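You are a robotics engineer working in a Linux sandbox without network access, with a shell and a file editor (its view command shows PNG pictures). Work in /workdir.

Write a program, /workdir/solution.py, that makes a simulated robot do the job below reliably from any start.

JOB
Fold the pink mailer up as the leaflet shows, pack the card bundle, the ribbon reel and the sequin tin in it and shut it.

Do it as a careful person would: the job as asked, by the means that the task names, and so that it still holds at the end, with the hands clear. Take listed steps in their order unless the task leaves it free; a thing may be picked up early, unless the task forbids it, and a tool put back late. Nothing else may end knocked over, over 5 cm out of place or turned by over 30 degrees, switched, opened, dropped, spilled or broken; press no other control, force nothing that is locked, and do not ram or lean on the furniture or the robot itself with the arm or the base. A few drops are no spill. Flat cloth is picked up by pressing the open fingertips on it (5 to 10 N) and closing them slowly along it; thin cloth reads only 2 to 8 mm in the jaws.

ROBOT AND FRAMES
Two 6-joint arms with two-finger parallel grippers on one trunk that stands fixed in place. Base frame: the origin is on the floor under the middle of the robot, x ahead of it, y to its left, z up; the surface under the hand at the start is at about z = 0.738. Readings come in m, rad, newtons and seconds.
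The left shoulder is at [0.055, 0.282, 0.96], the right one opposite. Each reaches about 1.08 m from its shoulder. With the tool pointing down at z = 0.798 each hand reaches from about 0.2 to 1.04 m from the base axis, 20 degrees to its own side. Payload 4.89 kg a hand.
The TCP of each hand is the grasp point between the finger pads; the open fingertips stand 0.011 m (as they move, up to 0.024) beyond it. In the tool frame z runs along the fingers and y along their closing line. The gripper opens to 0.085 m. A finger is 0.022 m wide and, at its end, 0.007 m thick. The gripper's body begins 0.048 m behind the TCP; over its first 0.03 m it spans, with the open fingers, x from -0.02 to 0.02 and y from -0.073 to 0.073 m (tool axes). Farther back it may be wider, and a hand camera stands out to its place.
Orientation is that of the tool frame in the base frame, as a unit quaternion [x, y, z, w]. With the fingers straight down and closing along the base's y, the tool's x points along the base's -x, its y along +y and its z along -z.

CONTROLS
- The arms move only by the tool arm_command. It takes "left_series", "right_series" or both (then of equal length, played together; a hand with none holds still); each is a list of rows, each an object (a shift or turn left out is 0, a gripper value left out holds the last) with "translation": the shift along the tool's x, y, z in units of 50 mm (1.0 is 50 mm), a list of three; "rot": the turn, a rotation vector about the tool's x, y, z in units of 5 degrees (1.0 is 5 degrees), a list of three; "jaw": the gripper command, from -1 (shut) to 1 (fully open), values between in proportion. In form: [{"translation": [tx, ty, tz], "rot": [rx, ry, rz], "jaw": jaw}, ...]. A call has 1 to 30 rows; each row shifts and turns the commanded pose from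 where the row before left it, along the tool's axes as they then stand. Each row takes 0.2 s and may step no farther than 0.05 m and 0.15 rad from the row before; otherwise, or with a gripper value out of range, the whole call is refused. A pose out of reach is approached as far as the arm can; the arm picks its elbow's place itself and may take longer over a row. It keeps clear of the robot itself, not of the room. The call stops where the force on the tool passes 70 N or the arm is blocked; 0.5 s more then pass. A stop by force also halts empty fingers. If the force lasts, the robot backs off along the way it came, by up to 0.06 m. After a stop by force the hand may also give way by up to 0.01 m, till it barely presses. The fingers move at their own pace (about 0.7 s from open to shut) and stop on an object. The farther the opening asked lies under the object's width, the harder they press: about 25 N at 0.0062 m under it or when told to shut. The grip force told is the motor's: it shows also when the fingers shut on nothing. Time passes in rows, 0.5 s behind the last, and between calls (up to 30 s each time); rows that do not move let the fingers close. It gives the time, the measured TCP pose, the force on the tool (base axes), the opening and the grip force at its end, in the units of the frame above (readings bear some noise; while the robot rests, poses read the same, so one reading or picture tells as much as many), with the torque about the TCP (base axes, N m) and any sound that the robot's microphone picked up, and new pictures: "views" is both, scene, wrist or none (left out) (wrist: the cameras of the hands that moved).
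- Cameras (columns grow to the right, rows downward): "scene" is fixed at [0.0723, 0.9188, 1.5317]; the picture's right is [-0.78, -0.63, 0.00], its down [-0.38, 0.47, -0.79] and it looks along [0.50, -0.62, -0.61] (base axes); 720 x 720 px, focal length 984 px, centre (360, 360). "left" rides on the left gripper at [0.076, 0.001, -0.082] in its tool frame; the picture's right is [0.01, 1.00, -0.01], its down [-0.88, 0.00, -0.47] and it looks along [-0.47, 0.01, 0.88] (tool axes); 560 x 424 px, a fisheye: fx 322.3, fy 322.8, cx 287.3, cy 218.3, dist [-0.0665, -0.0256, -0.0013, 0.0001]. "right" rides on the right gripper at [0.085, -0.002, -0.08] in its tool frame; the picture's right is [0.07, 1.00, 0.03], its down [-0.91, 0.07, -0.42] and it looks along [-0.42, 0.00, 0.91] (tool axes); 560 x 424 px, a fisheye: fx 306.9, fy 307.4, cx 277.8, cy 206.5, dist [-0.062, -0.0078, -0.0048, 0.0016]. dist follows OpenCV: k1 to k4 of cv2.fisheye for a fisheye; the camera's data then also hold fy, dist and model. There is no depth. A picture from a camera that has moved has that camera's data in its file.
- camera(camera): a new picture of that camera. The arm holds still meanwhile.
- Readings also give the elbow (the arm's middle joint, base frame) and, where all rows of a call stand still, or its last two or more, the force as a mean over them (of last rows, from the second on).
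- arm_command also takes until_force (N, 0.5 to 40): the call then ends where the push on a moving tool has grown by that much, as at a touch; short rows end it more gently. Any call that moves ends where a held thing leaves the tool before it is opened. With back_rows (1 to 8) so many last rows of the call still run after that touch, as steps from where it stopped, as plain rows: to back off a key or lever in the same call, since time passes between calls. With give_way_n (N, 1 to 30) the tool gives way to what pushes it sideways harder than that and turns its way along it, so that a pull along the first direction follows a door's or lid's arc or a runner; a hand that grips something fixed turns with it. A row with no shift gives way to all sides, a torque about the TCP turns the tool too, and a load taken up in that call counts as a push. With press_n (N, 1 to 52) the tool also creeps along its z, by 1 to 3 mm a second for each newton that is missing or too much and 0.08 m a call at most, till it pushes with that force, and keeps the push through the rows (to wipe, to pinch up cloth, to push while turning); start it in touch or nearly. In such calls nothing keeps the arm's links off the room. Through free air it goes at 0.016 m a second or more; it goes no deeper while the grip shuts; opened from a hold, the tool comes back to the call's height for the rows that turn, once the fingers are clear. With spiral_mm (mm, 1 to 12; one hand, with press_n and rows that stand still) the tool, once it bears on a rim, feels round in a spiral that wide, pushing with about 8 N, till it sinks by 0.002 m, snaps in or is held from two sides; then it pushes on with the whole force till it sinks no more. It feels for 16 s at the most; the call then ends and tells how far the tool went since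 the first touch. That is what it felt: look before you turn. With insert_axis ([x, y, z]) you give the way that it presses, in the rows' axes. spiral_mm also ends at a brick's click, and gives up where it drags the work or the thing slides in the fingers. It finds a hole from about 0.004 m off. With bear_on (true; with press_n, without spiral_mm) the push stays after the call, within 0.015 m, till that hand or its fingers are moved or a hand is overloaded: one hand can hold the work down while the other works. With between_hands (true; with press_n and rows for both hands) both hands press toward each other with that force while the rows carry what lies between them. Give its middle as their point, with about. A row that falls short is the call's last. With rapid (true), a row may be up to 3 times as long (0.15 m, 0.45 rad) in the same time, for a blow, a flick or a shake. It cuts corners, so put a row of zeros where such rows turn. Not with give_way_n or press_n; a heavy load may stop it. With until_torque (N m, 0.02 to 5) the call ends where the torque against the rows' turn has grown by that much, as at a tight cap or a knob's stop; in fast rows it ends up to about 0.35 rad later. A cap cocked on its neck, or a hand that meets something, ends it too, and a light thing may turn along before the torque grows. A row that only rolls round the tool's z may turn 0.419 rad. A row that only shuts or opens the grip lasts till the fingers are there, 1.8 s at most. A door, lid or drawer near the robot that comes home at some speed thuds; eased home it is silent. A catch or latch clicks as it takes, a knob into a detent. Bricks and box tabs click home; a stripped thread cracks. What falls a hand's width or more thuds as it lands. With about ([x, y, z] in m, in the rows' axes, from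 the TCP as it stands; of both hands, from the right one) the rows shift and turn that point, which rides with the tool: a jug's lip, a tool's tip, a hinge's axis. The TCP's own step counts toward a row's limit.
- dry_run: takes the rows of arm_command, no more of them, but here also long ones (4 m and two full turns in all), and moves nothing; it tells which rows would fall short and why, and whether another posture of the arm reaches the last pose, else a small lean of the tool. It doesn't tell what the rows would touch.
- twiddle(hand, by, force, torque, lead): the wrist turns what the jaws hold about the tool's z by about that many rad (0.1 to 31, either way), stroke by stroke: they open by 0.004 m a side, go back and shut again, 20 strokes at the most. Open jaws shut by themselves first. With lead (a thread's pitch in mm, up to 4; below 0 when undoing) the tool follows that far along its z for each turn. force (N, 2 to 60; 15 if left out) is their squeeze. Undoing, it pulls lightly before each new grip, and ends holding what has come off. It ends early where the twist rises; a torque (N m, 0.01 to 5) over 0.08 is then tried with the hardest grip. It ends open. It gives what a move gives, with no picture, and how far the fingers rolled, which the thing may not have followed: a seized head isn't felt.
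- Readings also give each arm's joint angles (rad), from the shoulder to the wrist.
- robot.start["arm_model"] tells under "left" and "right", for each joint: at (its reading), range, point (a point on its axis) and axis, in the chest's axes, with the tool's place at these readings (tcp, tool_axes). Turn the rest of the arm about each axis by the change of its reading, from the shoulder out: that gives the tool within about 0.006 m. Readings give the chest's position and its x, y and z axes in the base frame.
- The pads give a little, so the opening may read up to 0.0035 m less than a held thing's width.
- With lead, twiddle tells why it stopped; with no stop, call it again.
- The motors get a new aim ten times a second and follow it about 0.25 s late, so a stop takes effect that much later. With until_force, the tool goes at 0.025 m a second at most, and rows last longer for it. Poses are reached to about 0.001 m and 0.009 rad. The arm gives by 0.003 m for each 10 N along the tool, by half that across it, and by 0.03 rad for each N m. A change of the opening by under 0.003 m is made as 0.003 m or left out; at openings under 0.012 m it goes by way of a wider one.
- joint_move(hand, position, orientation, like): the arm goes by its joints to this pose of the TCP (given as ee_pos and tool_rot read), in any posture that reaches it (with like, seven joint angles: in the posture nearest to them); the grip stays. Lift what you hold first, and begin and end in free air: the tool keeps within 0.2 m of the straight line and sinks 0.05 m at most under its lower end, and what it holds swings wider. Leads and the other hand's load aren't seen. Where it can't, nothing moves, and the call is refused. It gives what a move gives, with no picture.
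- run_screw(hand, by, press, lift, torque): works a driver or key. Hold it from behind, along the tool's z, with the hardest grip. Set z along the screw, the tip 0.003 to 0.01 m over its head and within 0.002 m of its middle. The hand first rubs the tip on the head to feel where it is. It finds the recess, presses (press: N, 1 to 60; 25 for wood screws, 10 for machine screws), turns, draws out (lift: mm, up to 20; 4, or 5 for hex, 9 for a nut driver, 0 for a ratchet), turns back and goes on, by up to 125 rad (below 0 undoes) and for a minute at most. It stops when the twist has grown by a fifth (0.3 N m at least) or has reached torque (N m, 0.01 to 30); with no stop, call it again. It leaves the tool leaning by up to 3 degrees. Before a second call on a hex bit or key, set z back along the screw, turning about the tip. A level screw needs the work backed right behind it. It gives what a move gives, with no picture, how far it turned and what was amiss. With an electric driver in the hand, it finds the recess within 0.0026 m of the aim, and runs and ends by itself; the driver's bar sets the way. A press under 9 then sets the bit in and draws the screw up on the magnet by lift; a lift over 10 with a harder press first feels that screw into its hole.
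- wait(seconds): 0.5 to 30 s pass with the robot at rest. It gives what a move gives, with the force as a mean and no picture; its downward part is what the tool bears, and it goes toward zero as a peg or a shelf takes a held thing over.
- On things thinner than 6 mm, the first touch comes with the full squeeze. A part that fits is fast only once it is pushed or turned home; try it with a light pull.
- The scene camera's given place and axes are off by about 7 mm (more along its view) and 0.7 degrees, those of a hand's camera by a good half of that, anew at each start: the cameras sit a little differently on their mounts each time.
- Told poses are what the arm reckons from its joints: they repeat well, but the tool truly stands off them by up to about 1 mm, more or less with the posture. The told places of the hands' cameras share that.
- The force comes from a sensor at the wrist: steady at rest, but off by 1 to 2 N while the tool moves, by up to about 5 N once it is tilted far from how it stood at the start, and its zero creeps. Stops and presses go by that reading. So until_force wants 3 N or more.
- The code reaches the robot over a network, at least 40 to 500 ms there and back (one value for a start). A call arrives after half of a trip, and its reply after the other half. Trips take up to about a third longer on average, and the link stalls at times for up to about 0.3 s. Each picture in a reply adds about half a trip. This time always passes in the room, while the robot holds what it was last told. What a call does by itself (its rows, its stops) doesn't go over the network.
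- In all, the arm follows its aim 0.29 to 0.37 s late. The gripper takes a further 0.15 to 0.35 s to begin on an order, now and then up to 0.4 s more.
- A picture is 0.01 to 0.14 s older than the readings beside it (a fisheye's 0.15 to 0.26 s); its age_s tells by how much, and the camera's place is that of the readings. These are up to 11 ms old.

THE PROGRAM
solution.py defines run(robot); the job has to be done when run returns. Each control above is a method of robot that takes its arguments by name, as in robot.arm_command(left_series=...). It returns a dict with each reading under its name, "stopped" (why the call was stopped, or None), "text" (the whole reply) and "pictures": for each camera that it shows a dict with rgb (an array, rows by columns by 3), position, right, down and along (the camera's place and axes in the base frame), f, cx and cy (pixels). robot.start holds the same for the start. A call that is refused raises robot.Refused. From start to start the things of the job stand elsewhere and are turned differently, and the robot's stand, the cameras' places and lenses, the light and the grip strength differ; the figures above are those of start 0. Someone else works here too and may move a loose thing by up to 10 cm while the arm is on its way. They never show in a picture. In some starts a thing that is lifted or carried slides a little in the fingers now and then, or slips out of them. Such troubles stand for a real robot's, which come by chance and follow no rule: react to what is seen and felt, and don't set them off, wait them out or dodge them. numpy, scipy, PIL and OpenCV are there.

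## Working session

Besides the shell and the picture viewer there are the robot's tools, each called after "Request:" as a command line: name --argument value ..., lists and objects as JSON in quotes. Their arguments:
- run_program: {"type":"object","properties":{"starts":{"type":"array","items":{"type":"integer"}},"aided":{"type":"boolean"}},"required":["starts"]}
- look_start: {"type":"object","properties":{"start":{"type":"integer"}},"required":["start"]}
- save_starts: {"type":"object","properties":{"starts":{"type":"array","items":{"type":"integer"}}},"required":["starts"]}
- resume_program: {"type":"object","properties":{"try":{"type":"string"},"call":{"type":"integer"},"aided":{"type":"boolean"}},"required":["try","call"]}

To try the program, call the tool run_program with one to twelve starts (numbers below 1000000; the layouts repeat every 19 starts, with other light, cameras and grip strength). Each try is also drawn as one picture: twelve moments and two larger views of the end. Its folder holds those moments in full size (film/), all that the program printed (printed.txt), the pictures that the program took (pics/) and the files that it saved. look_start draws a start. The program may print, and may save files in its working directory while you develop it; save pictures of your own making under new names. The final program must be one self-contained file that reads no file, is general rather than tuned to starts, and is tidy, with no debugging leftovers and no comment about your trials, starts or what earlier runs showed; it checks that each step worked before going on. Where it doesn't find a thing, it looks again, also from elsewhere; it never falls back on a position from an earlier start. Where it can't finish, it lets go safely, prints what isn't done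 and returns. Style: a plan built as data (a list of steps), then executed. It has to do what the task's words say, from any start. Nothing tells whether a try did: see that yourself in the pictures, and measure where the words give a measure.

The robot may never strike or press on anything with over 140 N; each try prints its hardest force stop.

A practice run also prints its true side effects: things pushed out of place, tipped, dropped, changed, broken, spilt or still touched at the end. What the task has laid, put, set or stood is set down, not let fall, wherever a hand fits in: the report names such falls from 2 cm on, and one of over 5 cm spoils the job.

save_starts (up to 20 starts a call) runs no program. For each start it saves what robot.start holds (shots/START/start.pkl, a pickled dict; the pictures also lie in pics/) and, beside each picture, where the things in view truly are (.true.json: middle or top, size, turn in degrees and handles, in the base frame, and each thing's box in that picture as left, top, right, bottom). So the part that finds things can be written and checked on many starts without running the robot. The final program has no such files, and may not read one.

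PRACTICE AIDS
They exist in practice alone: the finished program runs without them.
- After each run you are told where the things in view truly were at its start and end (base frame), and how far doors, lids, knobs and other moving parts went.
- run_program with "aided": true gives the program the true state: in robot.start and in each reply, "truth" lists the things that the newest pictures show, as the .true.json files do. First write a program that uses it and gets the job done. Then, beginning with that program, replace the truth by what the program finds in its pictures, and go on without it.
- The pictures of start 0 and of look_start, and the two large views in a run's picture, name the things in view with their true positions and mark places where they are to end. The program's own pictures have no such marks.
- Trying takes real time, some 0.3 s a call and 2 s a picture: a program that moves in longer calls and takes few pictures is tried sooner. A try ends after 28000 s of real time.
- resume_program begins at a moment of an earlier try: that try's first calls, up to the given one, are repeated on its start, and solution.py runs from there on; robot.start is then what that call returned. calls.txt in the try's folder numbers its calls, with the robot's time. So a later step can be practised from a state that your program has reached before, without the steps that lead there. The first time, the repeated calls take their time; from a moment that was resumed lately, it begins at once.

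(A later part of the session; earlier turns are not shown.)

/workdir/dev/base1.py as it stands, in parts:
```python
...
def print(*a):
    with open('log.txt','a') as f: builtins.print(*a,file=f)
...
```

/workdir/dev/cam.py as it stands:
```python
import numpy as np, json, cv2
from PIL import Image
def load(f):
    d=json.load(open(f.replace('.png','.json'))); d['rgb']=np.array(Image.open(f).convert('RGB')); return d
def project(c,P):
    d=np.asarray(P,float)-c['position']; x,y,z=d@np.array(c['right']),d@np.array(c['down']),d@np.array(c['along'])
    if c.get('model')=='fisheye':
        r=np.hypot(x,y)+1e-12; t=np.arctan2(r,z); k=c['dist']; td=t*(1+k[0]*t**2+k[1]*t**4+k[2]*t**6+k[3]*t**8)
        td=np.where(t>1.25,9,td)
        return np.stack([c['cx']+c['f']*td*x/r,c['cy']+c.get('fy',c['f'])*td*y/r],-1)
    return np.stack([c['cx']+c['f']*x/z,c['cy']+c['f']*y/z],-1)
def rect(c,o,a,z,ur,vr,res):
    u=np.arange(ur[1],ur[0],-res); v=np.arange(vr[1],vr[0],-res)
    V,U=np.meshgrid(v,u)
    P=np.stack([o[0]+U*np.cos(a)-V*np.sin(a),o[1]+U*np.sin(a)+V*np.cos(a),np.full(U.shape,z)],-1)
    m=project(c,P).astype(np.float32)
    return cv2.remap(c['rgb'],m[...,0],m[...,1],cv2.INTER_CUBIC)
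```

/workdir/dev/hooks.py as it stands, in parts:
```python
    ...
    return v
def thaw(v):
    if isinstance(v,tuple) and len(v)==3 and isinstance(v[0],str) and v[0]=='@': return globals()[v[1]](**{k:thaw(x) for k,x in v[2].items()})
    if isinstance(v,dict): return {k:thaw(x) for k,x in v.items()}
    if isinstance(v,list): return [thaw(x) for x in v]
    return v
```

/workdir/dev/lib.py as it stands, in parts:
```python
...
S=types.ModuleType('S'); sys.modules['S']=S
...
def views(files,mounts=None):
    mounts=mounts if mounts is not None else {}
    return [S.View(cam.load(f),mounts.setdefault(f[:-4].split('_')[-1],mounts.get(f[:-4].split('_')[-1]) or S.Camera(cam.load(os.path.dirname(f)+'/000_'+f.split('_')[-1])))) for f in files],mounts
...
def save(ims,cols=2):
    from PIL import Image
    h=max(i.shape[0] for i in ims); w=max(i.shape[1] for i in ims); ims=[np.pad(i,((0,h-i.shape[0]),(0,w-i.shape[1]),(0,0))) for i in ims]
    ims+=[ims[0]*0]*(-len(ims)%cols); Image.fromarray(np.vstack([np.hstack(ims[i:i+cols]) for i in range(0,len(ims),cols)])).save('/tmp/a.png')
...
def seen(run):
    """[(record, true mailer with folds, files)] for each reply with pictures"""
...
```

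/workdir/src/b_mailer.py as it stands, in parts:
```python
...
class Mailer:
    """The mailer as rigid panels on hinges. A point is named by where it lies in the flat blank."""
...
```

Request:
run_program --starts '[39,40,41,42]' --aided true

```text
start 39: the program ran to its end; ended at 557 s after 185 calls; force stops 0; side effects: none; picture: runs/052_start39/film.png
truly, at the start (base frame, m): pink mailer middle [0.638, 0.174, 0.732], turned -88.0 degrees; card bundle middle [0.943, -0.098, 0.745], turned 109.0 degrees; pink mailer inside top [0.642, 0.175, 0.734], turned -88.0 degrees; ribbon reel middle [0.853, -0.16, 0.745], turned -77.0 degrees; sequin tin middle [0.769, -0.195, 0.746], turned -14.0 degrees; pink mailer left wall top middle [0.631, 0.334, 0.732], turned to 0.0 degrees (shut 90.0, open 0.0); pink mailer left outer wall middle [0.633, 0.299, 0.732], turned to 0.0 degrees (shut 90.0, open 0.0); pink mailer left inner wall middle [0.63, 0.368, 0.732], turned to 0.0 degrees (shut 90.0, open 0.0); mug middle [0.82, -0.369, 0.777], turned 90.0 degrees; pink mailer left front ear middle [0.54, 0.289, 0.732], turned to -0.0 degrees (shut 90.0, open 0.0); pink mailer left back ear middle [0.726, 0.296, 0.732], turned to 0.0 degrees (shut 90.0, open 0.0); pink mailer front wall middle [0.544, 0.171, 0.732], turned to 0.0 degrees (shut 90.0, open 0.0); pink mailer back wall middle [0.732, 0.178, 0.732], turned to -0.0 degrees (shut 90.0, open 0.0); pink mailer left lid wing middle [0.821, 0.287, 0.732], turned to 0.0 degrees (shut 90.0, open 0.0); gift board middle [0.854, -0.13, 0.734], turned -66.0 degrees; pink mailer right inner wall middle [0.645, -0.019, 0.732], turned to 0.0 degrees (shut 90.0, open 0.0)
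truly, at the end (base frame, m): pink mailer middle [0.634, 0.173, 0.732], turned -89.0 degrees; card bundle middle [0.943, -0.098, 0.745], turned 109.0 degrees; pink mailer inside top [0.638, 0.173, 0.734], turned -89.0 degrees; ribbon reel middle [0.853, -0.16, 0.745], turned -77.0 degrees; sequin tin middle [0.769, -0.195, 0.746], turned -14.0 degrees; spray bottle middle [1.089, -0.286, 0.866], turned -84.0 degrees; gift board middle [0.854, -0.13, 0.734], turned -66.0 degrees; mug middle [0.82, -0.369, 0.777], turned 90.0 degrees; pink mailer right lid wing middle [0.701, 0.069, 0.857], turned to -0.0 degrees (shut 90.0, open 0.0); masking tape middle [1.227, -0.156, 0.744], turned 131.0 degrees; pink mailer tuck flap middle [0.701, 0.174, 0.946], turned to -0.0 degrees (shut 90.0, open 0.0); pink mailer lid middle [0.699, 0.174, 0.857], turned to -1.2 degrees (shut 90.0, open 0.0); pink mailer right back ear middle [0.671, 0.083, 0.763], turned to 89.6 degrees (shut 90.0, open 0.0); pink mailer right wall top middle [0.635, 0.083, 0.795], turned to 92.0 degrees (shut 90.0, open 0.0); pink mailer right outer wall middle [0.635, 0.079, 0.764], turned to 89.6 degrees (shut 90.0, open 0.0)
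truly, parts that move: pink mailer left wall top turns from 90 (shut) to 0 (open) degrees: 0 at the start, 0 to 99.4 on the way, 93.8 at the end; pink mailer left outer wall turns from 90 (shut) to 0 (open) degrees: 0 at the start, 0 to 96.4 on the way, 89.6 at the end; pink mailer left inner wall turns from 90 (shut) to 0 (open) degrees: 0 at the start, 0 to 109.7 on the way, 85.5 at the end; pink mailer left front ear turns from 90 (shut) to 0 (open) degrees: -0 at the start, -0 to 152.6 on the way, 89.6 at the end; pink mailer left back ear turns from 90 (shut) to 0 (open) degrees: 0 at the start, -1.1 to 156.2 on the way, 89.6 at the end; pink mailer front wall turns from 90 (shut) to 0 (open) degrees: 0 at the start, 0 to 132.9 on the way, 89.6 at the end; pink mailer back wall turns from 90 (shut) to 0 (open) degrees: -0 at the start, -0 to 135.2 on the way, 89.7 at the end; pink mailer left lid wing turns from 90 (shut) to 0 (open) degrees: 0 at the start, -0.8 to 6.5 on the way, -0.8 at the end
Could not raise the left side wall: the outer panel stands at only 6 degrees
Could not pack the card bundle: the hands cannot get clear
Could not pack the card bundle: the hands cannot get clear
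Could not pack the card bundle: the hands cannot get clear
Could not pack the card bundle: the hands cannot get clear

start 40: the program ran to its end; ended at 752 s after 229 calls; force stops 0; side effects: none; picture: runs/052_start40/film.png
truly, at the start (base frame, m): pink mailer middle [0.71, 0.214, 0.732], turned -90.0 degrees; card bundle middle [0.891, -0.161, 0.745], turned 95.0 degrees; pink mailer inside top [0.714, 0.214, 0.734], turned -90.0 degrees; ribbon reel middle [0.813, -0.196, 0.745], turned -13.0 degrees; sequin tin middle [0.71, -0.234, 0.745], turned 104.0 degrees; pink mailer left outer wall middle [0.71, 0.348, 0.732], turned to 0.0 degrees (shut 90.0, open 0.0); pink mailer left front ear middle [0.612, 0.335, 0.732], turned to -0.0 degrees (shut 90.0, open 0.0); pink mailer left wall top middle [0.71, 0.389, 0.732], turned to 0.0 degrees (shut 90.0, open 0.0); pink mailer left inner wall middle [0.71, 0.429, 0.732], turned to 0.0 degrees (shut 90.0, open 0.0); gift board middle [0.805, -0.212, 0.734], turned -67.0 degrees; pink mailer front wall middle [0.611, 0.214, 0.732], turned to 0.0 degrees (shut 90.0, open 0.0); pink mailer left back ear middle [0.808, 0.335, 0.732], turned to 0.0 degrees (shut 90.0, open 0.0); spray bottle middle [1.002, -0.35, 0.866], turned -125.0 degrees; pink mailer back wall middle [0.809, 0.214, 0.732], turned to -0.0 degrees (shut 90.0, open 0.0); pink mailer left lid wing middle [0.907, 0.328, 0.732], turned to 0.0 degrees (shut 90.0, open 0.0); pink mailer right front ear middle [0.613, 0.093, 0.732], turned to -0.0 degrees (shut 90.0, open 0.0)
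truly, at the end (base frame, m): pink mailer right wall top middle [0.727, 0.12, 0.807], turned to 88.4 degrees (shut 90.0, open 0.0); pink mailer left wall top middle [0.722, 0.307, 0.807], turned to 93.0 degrees (shut 90.0, open 0.0); pink mailer right lid wing middle [0.727, 0.131, 0.777], turned to 96.8 degrees (shut 90.0, open 0.0); pink mailer right outer wall middle [0.727, 0.117, 0.77], turned to 89.6 degrees (shut 90.0, open 0.0); pink mailer right inner wall middle [0.726, 0.124, 0.77], turned to 91.0 degrees (shut 90.0, open 0.0); pink mailer left lid wing middle [0.723, 0.295, 0.777], turned to 96.6 degrees (shut 90.0, open 0.0); pink mailer left outer wall middle [0.722, 0.31, 0.77], turned to 89.7 degrees (shut 90.0, open 0.0); pink mailer left inner wall middle [0.722, 0.303, 0.77], turned to 86.4 degrees (shut 90.0, open 0.0); pink mailer lid middle [0.724, 0.213, 0.805], turned to 91.2 degrees (shut 90.0, open 0.0); pink mailer front wall middle [0.662, 0.212, 0.769], turned to 89.3 degrees (shut 90.0, open 0.0); pink mailer back wall middle [0.785, 0.215, 0.77], turned to 91.0 degrees (shut 90.0, open 0.0); gift board middle [0.805, -0.212, 0.734], turned -67.0 degrees
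truly, parts that move: pink mailer left outer wall turns from 90 (shut) to 0 (open) degrees: 0 at the start, 0 to 95.9 on the way, 89.7 at the end; pink mailer left front ear turns from 90 (shut) to 0 (open) degrees: -0 at the start, -0 to 149.4 on the way, 89.6 at the end; pink mailer left wall top turns from 90 (shut) to 0 (open) degrees: 0 at the start, 0 to 99.4 on the way, 93 at the end; pink mailer left inner wall turns from 90 (shut) to 0 (open) degrees: 0 at the start, 0 to 108.2 on the way, 86.4 at the end; pink mailer front wall turns from 90 (shut) to 0 (open) degrees: 0 at the start, 0 to 122.6 on the way, 89.3 at the end; pink mailer left back ear turns from 90 (shut) to 0 (open) degrees: 0 at the start, -2.1 to 153.6 on the way, 89.6 at the end; pink mailer back wall turns from 90 (shut) to 0 (open) degrees: -0 at the start, -0 to 136 on the way, 91 at the end; pink mailer left lid wing turns from 90 (shut) to 0 (open) degrees: 0 at the start, -0.6 to 164 on the way, 96.6 at the end

start 41: the program ran to its end; ended at 680 s after 242 calls; force stops 0; side effects: none; picture: runs/052_start41/film.png
truly, at the start (base frame, m): pink mailer middle [0.538, 0.065, 0.736], turned -60.0 degrees; card bundle middle [0.646, -0.23, 0.748], turned -26.0 degrees; pink mailer inside top [0.542, 0.067, 0.737], turned -60.0 degrees; ribbon reel middle [0.536, -0.227, 0.75], turned 12.0 degrees; sequin tin middle [0.477, -0.177, 0.749], turned -37.0 degrees; pink mailer left back ear middle [0.562, 0.212, 0.736], turned to 0.0 degrees (shut 90.0, open 0.0); pink mailer left lid wing middle [0.651, 0.249, 0.736], turned to 0.0 degrees (shut 90.0, open 0.0); pink mailer left outer wall middle [0.477, 0.173, 0.736], turned to 0.0 degrees (shut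 90.0, open 0.0); pink mailer back wall middle [0.621, 0.112, 0.736], turned to -0.0 degrees (shut 90.0, open 0.0); pink mailer left wall top middle [0.459, 0.204, 0.736], turned to 0.0 degrees (shut 90.0, open 0.0); pink mailer left inner wall middle [0.442, 0.235, 0.736], turned to 0.0 degrees (shut 90.0, open 0.0); pink mailer lid middle [0.702, 0.158, 0.736], turned to 0.0 degrees (shut 90.0, open 0.0); gift board middle [0.569, -0.213, 0.737], turned -118.0 degrees; pink mailer left front ear middle [0.399, 0.12, 0.736], turned to -0.0 degrees (shut 90.0, open 0.0); pink mailer tuck flap middle [0.781, 0.202, 0.736], turned to -0.0 degrees (shut 90.0, open 0.0); pink mailer front wall middle [0.456, 0.018, 0.736], turned to 0.0 degrees (shut 90.0, open 0.0)
truly, at the end (base frame, m): pink mailer right wall top middle [0.636, 0.039, 0.801], turned to 92.6 degrees (shut 90.0, open 0.0); pink mailer left wall top middle [0.588, 0.21, 0.801], turned to 93.1 degrees (shut 90.0, open 0.0); pink mailer right lid wing middle [0.634, 0.049, 0.774], turned to 94.8 degrees (shut 90.0, open 0.0); pink mailer right outer wall middle [0.637, 0.036, 0.769], turned to 89.6 degrees (shut 90.0, open 0.0); pink mailer right inner wall middle [0.635, 0.043, 0.768], turned to 86.7 degrees (shut 90.0, open 0.0); pink mailer left lid wing middle [0.592, 0.2, 0.775], turned to 96.3 degrees (shut 90.0, open 0.0); pink mailer left outer wall middle [0.587, 0.213, 0.769], turned to 89.6 degrees (shut 90.0, open 0.0); pink mailer left inner wall middle [0.589, 0.207, 0.768], turned to 86.2 degrees (shut 90.0, open 0.0); pink mailer lid middle [0.612, 0.125, 0.799], turned to 91.1 degrees (shut 90.0, open 0.0); pink mailer front wall middle [0.551, 0.108, 0.768], turned to 89.3 degrees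 (shut 90.0, open 0.0); pink mailer tuck flap middle [0.554, 0.109, 0.767], turned to 88.5 degrees (shut 90.0, open 0.0); pink mailer back wall middle [0.672, 0.141, 0.768], turned to 91.1 degrees (shut 90.0, open 0.0); gift board middle [0.568, -0.214, 0.737], turned -118.0 degrees; leaflet middle [0.999, 0.127, 0.867], turned -98.0 degrees
truly, parts that move: pink mailer left back ear turns from 90 (shut) to 0 (open) degrees: 0 at the start, -1.4 to 155.7 on the way, 89.6 at the end; pink mailer left lid wing turns from 90 (shut) to 0 (open) degrees: 0 at the start, -1 to 163.4 on the way, 96.3 at the end; pink mailer left outer wall turns from 90 (shut) to 0 (open) degrees: 0 at the start, 0 to 95.6 on the way, 89.6 at the end; pink mailer back wall turns from 90 (shut) to 0 (open) degrees: -0 at the start, -0 to 135.5 on the way, 91.1 at the end; pink mailer left wall top turns from 90 (shut) to 0 (open) degrees: 0 at the start, 0 to 99.2 on the way, 93.1 at the end; pink mailer left inner wall turns from 90 (shut) to 0 (open) degrees: 0 at the start, 0 to 110.3 on the way, 86.2 at the end; pink mailer lid turns from 90 (shut) to 0 (open) degrees: 0 at the start, -6.9 to 91.1 on the way, 91.1 at the end; pink mailer left front ear turns from 90 (shut) to 0 (open) degrees: -0 at the start, -0 to 152.3 on the way, 89.5 at the end
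Could not pack the sequin tin: stopped in row 7 (right hand): the held thing left the tool; the commanded pose is now the measured one

start 42: the program ran to its end; ended at 686 s after 225 calls; force stops 0; side effects: none; picture: runs/052_start42/film.png
truly, at the start (base frame, m): pink mailer middle [0.427, 0.22, 0.737], turned -91.0 degrees; card bundle middle [0.549, -0.02, 0.749], turned -155.0 degrees; pink mailer inside top [0.431, 0.22, 0.739], turned -91.0 degrees; ribbon reel middle [0.465, -0.154, 0.75], turned 173.0 degrees; sequin tin middle [0.479, -0.085, 0.75], turned 118.0 degrees; succulent middle [0.661, -0.274, 0.79], turned -88.0 degrees; pink mailer left back ear middle [0.518, 0.334, 0.737], turned to 0.0 degrees (shut 90.0, open 0.0); pink mailer left lid wing middle [0.609, 0.322, 0.737], turned to 0.0 degrees (shut 90.0, open 0.0); pink mailer left outer wall middle [0.428, 0.343, 0.737], turned to -0.0 degrees (shut 90.0, open 0.0); pink mailer left wall top middle [0.428, 0.378, 0.737], turned to 0.0 degrees (shut 90.0, open 0.0); pink mailer back wall middle [0.518, 0.22, 0.737], turned to -0.0 degrees (shut 90.0, open 0.0); pink mailer left inner wall middle [0.428, 0.413, 0.737], turned to 0.0 degrees (shut 90.0, open 0.0); pink mailer lid middle [0.608, 0.219, 0.737], turned to -0.0 degrees (shut 90.0, open 0.0); gift board middle [0.506, -0.085, 0.738], turned -34.0 degrees; pink mailer left front ear middle [0.337, 0.336, 0.737], turned to -0.0 degrees (shut 90.0, open 0.0); pink mailer tuck flap middle [0.695, 0.218, 0.737], turned to -0.0 degrees (shut 90.0, open 0.0)
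truly, at the end (base frame, m): pink mailer right wall top middle [0.596, 0.218, 0.8], turned to 92.2 degrees (shut 90.0, open 0.0); pink mailer left wall top middle [0.588, 0.394, 0.8], turned to 93.7 degrees (shut 90.0, open 0.0); pink mailer right lid wing middle [0.597, 0.229, 0.775], turned to 96.3 degrees (shut 90.0, open 0.0); pink mailer right outer wall middle [0.596, 0.215, 0.769], turned to 89.6 degrees (shut 90.0, open 0.0); pink mailer right inner wall middle [0.596, 0.222, 0.769], turned to 87.1 degrees (shut 90.0, open 0.0); pink mailer left lid wing middle [0.589, 0.384, 0.775], turned to 95.2 degrees (shut 90.0, open 0.0); pink mailer left outer wall middle [0.587, 0.398, 0.769], turned to 89.6 degrees (shut 90.0, open 0.0); pink mailer left inner wall middle [0.588, 0.391, 0.769], turned to 85.6 degrees (shut 90.0, open 0.0); pink mailer lid middle [0.592, 0.306, 0.798], turned to 91.2 degrees (shut 90.0, open 0.0); pink mailer front wall middle [0.532, 0.303, 0.769], turned to 89.3 degrees (shut 90.0, open 0.0); pink mailer back wall middle [0.651, 0.309, 0.769], turned to 91.0 degrees (shut 90.0, open 0.0); gift board middle [0.506, -0.085, 0.738], turned -34.0 degrees; purple t-shirt middle [0.592, 0.784, 0.766], its own corners (two of the hem, then the upper outer ends) [[0.668, 0.804, 0.737], [0.599, 0.782, 0.737], [0.524, 0.871, 0.737], [0.66, 0.72, 0.737]], the middle of its top edge [0.505, 0.79, 0.741], 20% lying open; leaflet middle [0.872, 0.336, 0.868], turned -78.0 degrees
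truly, parts that move: pink mailer left back ear turns from 90 (shut) to 0 (open) degrees: 0 at the start, -0.2 to 156.4 on the way, 89.5 at the end; pink mailer left lid wing turns from 90 (shut) to 0 (open) degrees: 0 at the start, -0.5 to 161.6 on the way, 95.2 at the end; pink mailer left outer wall turns from 90 (shut) to 0 (open) degrees: -0 at the start, -0 to 95.1 on the way, 89.6 at the end; pink mailer left wall top turns from 90 (shut) to 0 (open) degrees: 0 at the start, 0 to 99.3 on the way, 93.7 at the end; pink mailer back wall turns from 90 (shut) to 0 (open) degrees: -0 at the start, -0 to 134.2 on the way, 91 at the end; pink mailer left inner wall turns from 90 (shut) to 0 (open) degrees: 0 at the start, 0 to 101.5 on the way, 85.6 at the end; pink mailer lid turns from 90 (shut) to 0 (open) degrees: -0 at the start, -4.7 to 91.2 on the way, 91.2 at the end; pink mailer left front ear turns from 90 (shut) to 0 (open) degrees: -0 at the start, -0 to 152.4 on the way, 89.5 at the end
```

```bash
cd /workdir && dev/r; for s in 39 40 41 42; do dev/l $s '^  |^== end' | tr -d '\n' | sed -E 's/(left|right) //g; s/ wall//g; s/  seen//g' | cut -c1-1100; echo; done; dev/l 41 | sed -n '/pack sequin/,/fold_wing/p' | cut -c1-200; dev/l 39 | sed -n '/pack card/,+12p' | head -14 | cut -c1-250;  dev/l 39 | sed -n '/raise_side_wall 1/,/FAILED/p' | head -16 | cut -c1-200
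```

```text
# 052_start39 (L1)  GAVE UP t=556 real=757 call=185 lid=-1 |box(0,1,1) y0 t0 
FAILED raise_side_wall(1,) call=80 the outer panel stands at only 6 degrees
FAILED pack('card bundle',) call=155 the hands cannot get clear
FAILED pack('card bundle',) call=165 the hands cannot get clear
FAILED pack('card bundle',) call=175 the hands cannot get clear
FAILED pack('card bundle',) call=185 the hands cannot get clear
# 052_start40 (L2)  DONE t=752 real=1043 call=229 lid=91 tuck=88 |box(0,1,1) y-0 t0 card[5, -36, 11]t0 ribb[33, 42, 11]t0 sequ[-17, 37, 11]t0
# 052_start41 (L3)  DONE t=680 real=993 call=242 lid=91 tuck=88 |box(1,-0,2) y0 t0 card[5, -38, 11]t0 ribb[35, 42, 12]t0 sequ[-12, 35, 12]t0
FAILED pack('sequin tin',) call=187 stopped in row 7 (right hand): the held thing left the tool; the commanded pose is now the measured 
# 052_start42 (L4)  DONE t=685 real=1003 call=225 lid=91 tuck=88 |box(1,1,0) y0 t0 card[6, -37, 10]t0 ribb[34, 42, 10]t0 sequ[-15, 36, 10]t0
/workdir/runs/052_start39 141 NONE 156  survey 2208 [ 0.6 -0. ] 629 625 546 back=76/76 548 606 front=79/78 509 back ear=90/90 front ear=90/88 524 back ear=90/90 front ear=93/92 410 outer=6/51 478 outer=56/54 473 back ear=90/103 outer=54/52 542 outer=91/90 561 outer=94/90 581== end GAVE UP t=556 real=757 call=185 F=90 B=89 lid=-1 Lfe=90 Lbe=90 Lo=90 Lt=94 Li=86 Rfe=90 Rbe=90 Ro=90 Rt=92 Ri=87 |box(0,1,1) y0 t0 

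/workdir/runs/052_start40 198  survey 2246 [0.9 0.2] 587 587  moved? 56mm 0.93 549 back=75/75 548 547 510 front=72/72 525 back ear=87/88 front ear=86/86 528 back ear=90/91 front ear=90/90 514 outer=53/51 574 back ear=90/100 outer=52/50 472 outer=90/90 551 outer=92/90 520 541  gift card bundle [-0.6 -3.5  1.9] 535  gift ribbon reel [-0.4 -0.5  0.1] 522  gift sequin tin [-1.  -1.7 -0.3] 521 525 lid wing=98/97 521 lid wing=96/97 561 tuck flap=49/49 504 lid=87/91 tuck flap=90/88== end DONE t=752 real=1043 call=229 F=89 B=91 lid=91 tuck=88 Lfe=90 Lbe=90 Lo=90 Lt=93 Li=86 Lw=97 Rfe=90 Rbe=90 Ro=90 Rt=88 Ri=91 Rw=97 |box(0,1,1) y-0 t0 card[5, -36, 11]t0 ribb[33, 42, 11]t0 sequ[-17, 37, 11]t0

/workdir/runs/052_start41 191  survey 2216 [0.5 0.2] 628 627 595 back=75/75 584 573 535 front=79/77 525 back ear=90/90 front ear=88/87 542 back ear=92/91 front ear=92/90 559 outer=52/51 563 back ear=92/104 outer=53/51 655 outer=90/90 649 outer=89/90 624 617  gift card bundle [-1.2  0.8 -0.7] 614  gift ribbon reel [0.3 0.8 0.7] 613  gift sequin tin [-1.5  0.7 -1.1] 617  gift sequin tin [-0.6 -0.4 -1. ] 614 608 lid wing=98/96 635 lid wing=96/95 688 tuck flap=48/48 584 lid=118/91 tuck flap=90/88== end DONE t=680 real=993 call=242 F=89 B=91 lid=91 tuck=88 Lfe=90 Lbe=90 Lo=90 Lt=93 Li=86 Lw=96 Rfe=90 Rbe=90 Ro=90 Rt=93 Ri=87 Rw=95 |box(1,-0,2) y0 t0 card[5, -38, 11]t0 ribb[35, 42, 12]t0 sequ[-12, 35, 12]t0

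/workdir/runs/052_start42 170  survey 2002 [1.4 0. ] 587 585 526 back=76/75 567 559 562 551 front=80/78 525 back ear=88/89 front ear=87/87 532 back ear=93/92 front ear=90/90 485 outer=52/51 506 outer=52/50 620 outer=89/90 614 outer=90/90 621 589  gift card bundle [-0.7 -1.2 -1.2] 601  gift ribbon reel [-0.9 -0.6  0.3] 600  gift sequin tin [-0.8  0.1 -0.2] 593 606 lid wing=98/95 583 lid wing=99/96 615 tuck flap=48/49 575 lid=115/91 tuck flap=90/88== end DONE t=685 real=1003 call=225 F=89 B=91 lid=91 tuck=88 Lfe=90 Lbe=90 Lo=90 Lt=94 Li=86 Lw=95 Rfe=90 Rbe=90 Ro=90 Rt=92 Ri=87 Rw=96 |box(1,1,0) y0 t0 card[6, -37, 10]t0 ribb[34, 42, 10]t0 sequ[-15, 36, 10]t0

== pack sequin tin t=501 call=176 F=90 B=90 lid=-1 Lfe=90 Lbe=90 Lo=90 Lt=93 Li=86 Rfe=90 Rbe=90 Ro=90 Rt=93 Ri=87 |box(0,-1,2) y0 t0 card[5, -36, 11]t0 ribb[35, 42, 12]t0
177 sight_gift:5 r o65.9; 
  gift sequin tin [-1.5  0.7 -1.1]
178 take_gift:3 r o69.1; 
179 take_gift:4 r F(-0,-0,3) e(0,-0,23) o64.3;  touch
180 take_gift:7 r e(-0,0,-2) o68.5; 
181 take_gift:8 r e(-0,0,-2) o48.3; 
182 pack:7 r e(-96,-276,-26) o25.0;  LEFT-TOOL
TROUBLE Failed('stopped in row 7 (right hand): the held thing left the tool; the commanded pose is now the measured one') F=90 B=90 lid=-1 Lfe=90 Lbe=90 Lo=90 Lt=93 Li=86 Rfe=90 Rbe=90 Ro=90 Rt=93 Ri=
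183 snap:1  taken
184 snap:1  taken
185 snap:1  taken
186 let_go:10 l o85.1; r; 
187 withdraw:5 l o85.1; r o85.1; 
  seen 617
FAILED pack('sequin tin',) call=187 stopped in row 7 (right hand): the held thing left the tool; the commanded pose is now the measured 
== pack sequin tin t=523 call=187 F=90 B=90 lid=-1 Lfe=90 Lbe=90 Lo=90 Lt=93 Li=86 Rfe=90 Rbe=90 Ro=90 Rt=93 Ri=87 |box(0,-1,2) y0 t0 card[5, -36, 11]t0 ribb[35, 42, 12]t0
188 sight_gift:5 r o66.6; 
  gift sequin tin [-0.6 -0.4 -1. ]
189 take_gift:3 r o69.1; 
190 take_gift:4 r e(0,-0,21) o69.1;  touch
191 take_gift:7 r o69.1; 
192 take_gift:8 r o48.3; 
193 pack:7 r o48.3; 
194 lower_gift:4 r F(-0,0,2) e(-0,-0,12) o48.3;  touch
195 lower_gift:7 r o48.3; 
196 pack:16 r o57.0; 
197 pack:19 r o57.0; 
198 withdraw:5 l o85.1; r o84.8; 
  seen 614
== fold_wing 1 t=556 call=198 F=90 B=90 lid=-1 Lfe=90 Lbe=90 Lo=90 Lt=93 Li=86 Rfe=90 Rbe=90 Ro=90 Rt=93 Ri=87 |box(0,-1,2) y0 t0 card[5, -38, 11]t0 ribb[35, 42, 12]t0 sequ[-13, 35, 12]t0
== pack card bundle t=464 call=145 F=90 B=89 lid=-1 Lfe=90 Lbe=90 Lo=90 Lt=94 Li=86 Rfe=90 Rbe=90 Ro=90 Rt=92 Ri=87 |box(0,1,1) y0 t0 
146 sight_gift:5 r o74.8; 
147 sight_gift:5 r o74.8; 
148 sight_gift:5 r e(-7,-0,-6) o74.8;  right hand out of reach, approached as far as the arm can: row 1 (row 1: joint 3 at its end (1 is at the shoulder); short by 0.009
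TROUBLE Failed('a pose was out of reach') F=90 B=89 lid=-1 Lfe=90 Lbe=90 Lo=90 Lt=94 Li=86 Rfe=90 Rbe=90 Ro=90 Rt=92 Ri=87 |box(0,1,1) y0 t0 
149 snap:1  taken
150 snap:1  taken
151 snap:1  taken
152 let_go:10 l o85.3; r F(0,1,-2) o74.8; 
153 withdraw:5 l e(-2,13,27) o85.3; r e(339,-129,-66) o74.8;  right hand out of reach, approached as far as the arm can: row 2 (row 2: joint 3 at its end (1 is at the shoulder); short by 0.011
154 withdraw:5 l e(-2,13,42) o85.3; r e(336,-134,-49) o74.8;  right hand out of reach, approached as far as the arm can: row 1 (row 1: joint 3 at its end (1 is at the shoulder); short by 0.019
155 withdraw:5 l e(-2,12,72) o85.3; r F(-0,1,-2) e(334,-136,-38) o74.8;  right hand out of reach, approached as far as the arm can: row 1 (row 1: joint 3 at its end (1 is at the shoulder); short by 0.033
FAILED pack('card bundle',) call=155 the hands cannot get clear
== pack card bundle t=487 call=155 F=90 B=89 lid=-1 Lfe=90 Lbe=90 Lo=90 Lt=94 Li=86 Rfe=90 Rbe=90 Ro=90 Rt=92 Ri=87 |box(0,1,1) y0 t0 
== raise_side_wall 1 t=246 call=70 F=66 B=66 Lfe=88 Lbe=90 Rfe=92 Rbe=90 |box(0,1,1) y0 t0 
71 approach:2 l; r o39.4; 
72 approach:5 l; r o39.4; 
73 pinch:2 r o2.7; 
74 raise_side_w:12 r o2.7; Ro=3 |box(-1,-1,15) y-1 t6
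75 raise_side_w:13 l; 
76 raise_side_w:14 l; r o2.7; Lfe=104 Lbe=103 Lo=95 Lt=8 Li=7 Ro=1 |box(-1,0,1) y0 t0
77 raise_side_w:16 l; r o2.7; 
78 raise_side_w:17 l; Lfe=88 Lo=51 Lt=1 Li=1
79 raise_side_w:18 r o29.9; Lbe=90
80 withdraw:5 l o85.3; r o85.3; 
  seen 410 left outer wall=6/51
FAILED raise_side_wall(1,) call=80 the outer panel stands at only 6 degrees
== raise_side_wall 1 t=272 call=80 F=68 B=66 Lfe=88 Lbe=90 Lo=51 Lt=1 Li=1 Rfe=92 Rbe=90 Rt=1 |box(1,2,1) y-1 t0 
81 approach:2 l; r o40.5; 
82 approach:5 l; r o40.5; 
```

```bash
cd /workdir && sed -n '153,154p' runs/052_start39/calls.txt | cut -c1-600; cat > /tmp/v.py <<'E'
import sys; sys.path.insert(0,'/workdir/dev')
from lib import *
ims=[]
for r,m,files in seen('052_start39'):
    if r['n'] in (146,147): ims.append(cam.load(files[0])['rgb'])
    if r['n']==80: ims+= [cv2.resize(cam.load(f)['rgb'],(560,424)) for f in files]
for r,m,files in seen('052_start41'):
    if r['n'] in (184,185): ims.append(cam.load(files[0])['rgb']) if r['n']==185 else 0
    if r['step'].startswith('pack') and len(files)==2: ims.append(cam.load(files[0])['rgb'])
save(ims,3)
E
python3 /tmp/v.py
```

```text
153 483.8 s arm_command
154 485.6 s arm_command
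```

View /tmp/a.png

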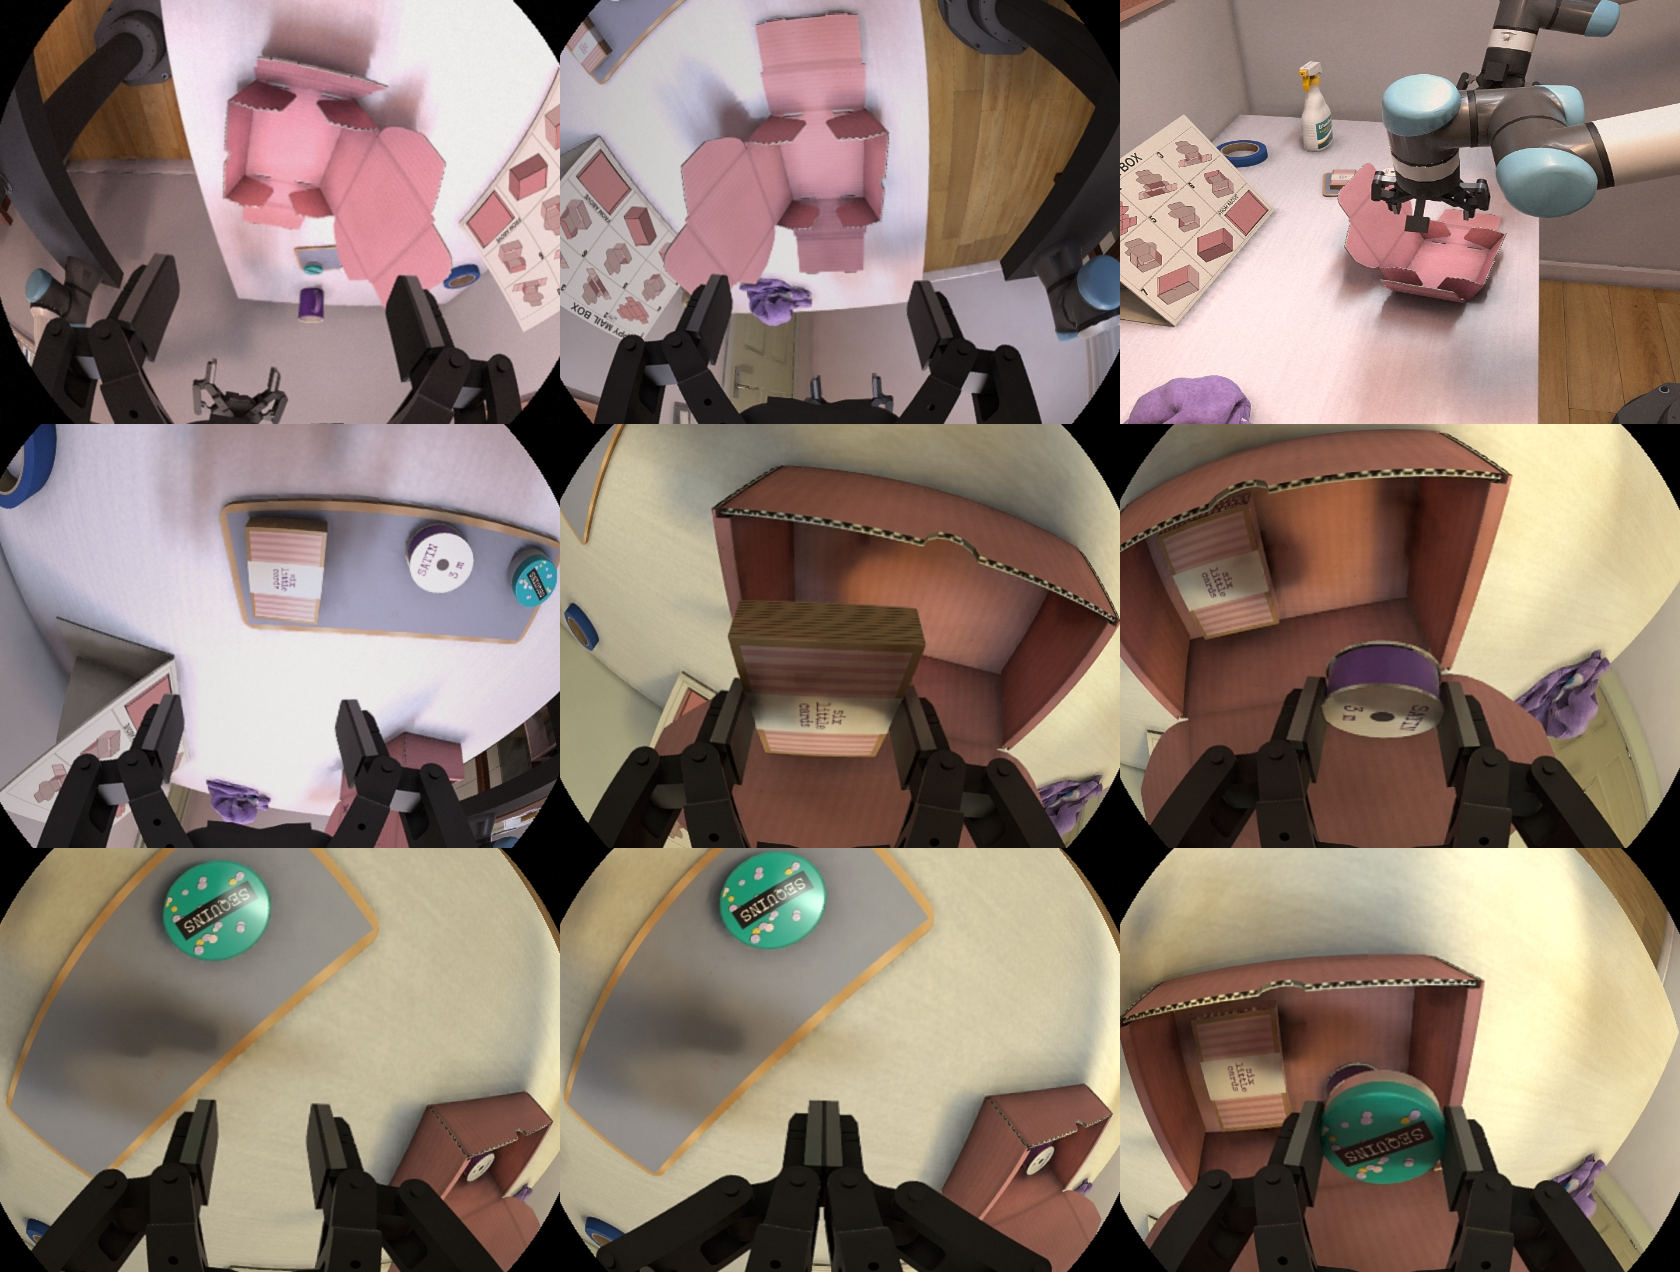

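```bash
cd /workdir && cat >> dev/lib.py <<'E'
def state(run,n=None):
    fs=sorted(glob.glob(f'/workdir/runs/{run}/state_*.txt'),key=lambda f:int(f.split('_')[-1][:-4]))
    ns={'Mailer':S.Mailer,'Gift':S.Gift,'Camera':S.Camera}; h=open('/workdir/dev/hooks.py').read(); exec(h[h.index('def thaw'):],ns)
    return ns['thaw'](pickle.loads(base64.b64decode(open(f'/workdir/runs/{run}/state_{n}.txt' if n else fs[0]).read())))
def model(r): return S.Mailer(**r['model'][2])
E
cat > /tmp/v.py <<'E'
import sys; sys.path.insert(0,'/workdir/dev')
from lib import *
ims=[]; cams=state('052_start39')['cameras']; print({k:c.white.round(2) for k,c in cams.items()})
for r,m,files in seen('052_start39'):
    if r['n'] in (80,147):
        for v in views(files,cams)[0]:
            ims.append(cv2.resize(np.uint8(np.dstack([v.votes*127+128]*3)),(420,318))); ims.append(cv2.resize(cv2.applyColorMap(np.uint8(np.clip((v.red+.1)/.6*255,0,255)),cv2.COLORMAP_JET)[...,::-1],(420,318)))
        if r['n']==147:
            for x,y in ((285,115),(285,125),(285,185),(260,155),(380,160),(300,250),(100,100)): print(v.picture['rgb'][y,x],np.round([v.red[y,x],v.blue[y,x],v.light[y,x]],2))
save(ims,4)
E
python3 /tmp/v.py
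```

```text
{'scene': array([ 0.1 ,  0.  , -0.01], dtype=float32), 'right': array([0.05, 0.  , 0.07], dtype=float32), 'left': array([0.06, 0.  , 0.03], dtype=float32)}
[188 149 148] [ 0.17 -0.08  0.82]
[191 155 153] [ 0.16 -0.08  0.83]
[202 168 176] [ 0.12 -0.04  0.89]
[210 204 207] [-0.02 -0.06  0.92]
[166 161 186] [-0.02  0.07  0.82]
[234 233 232] [-0.05 -0.08  1.03]
[205 197 213] [-0.01  0.    0.93]
```

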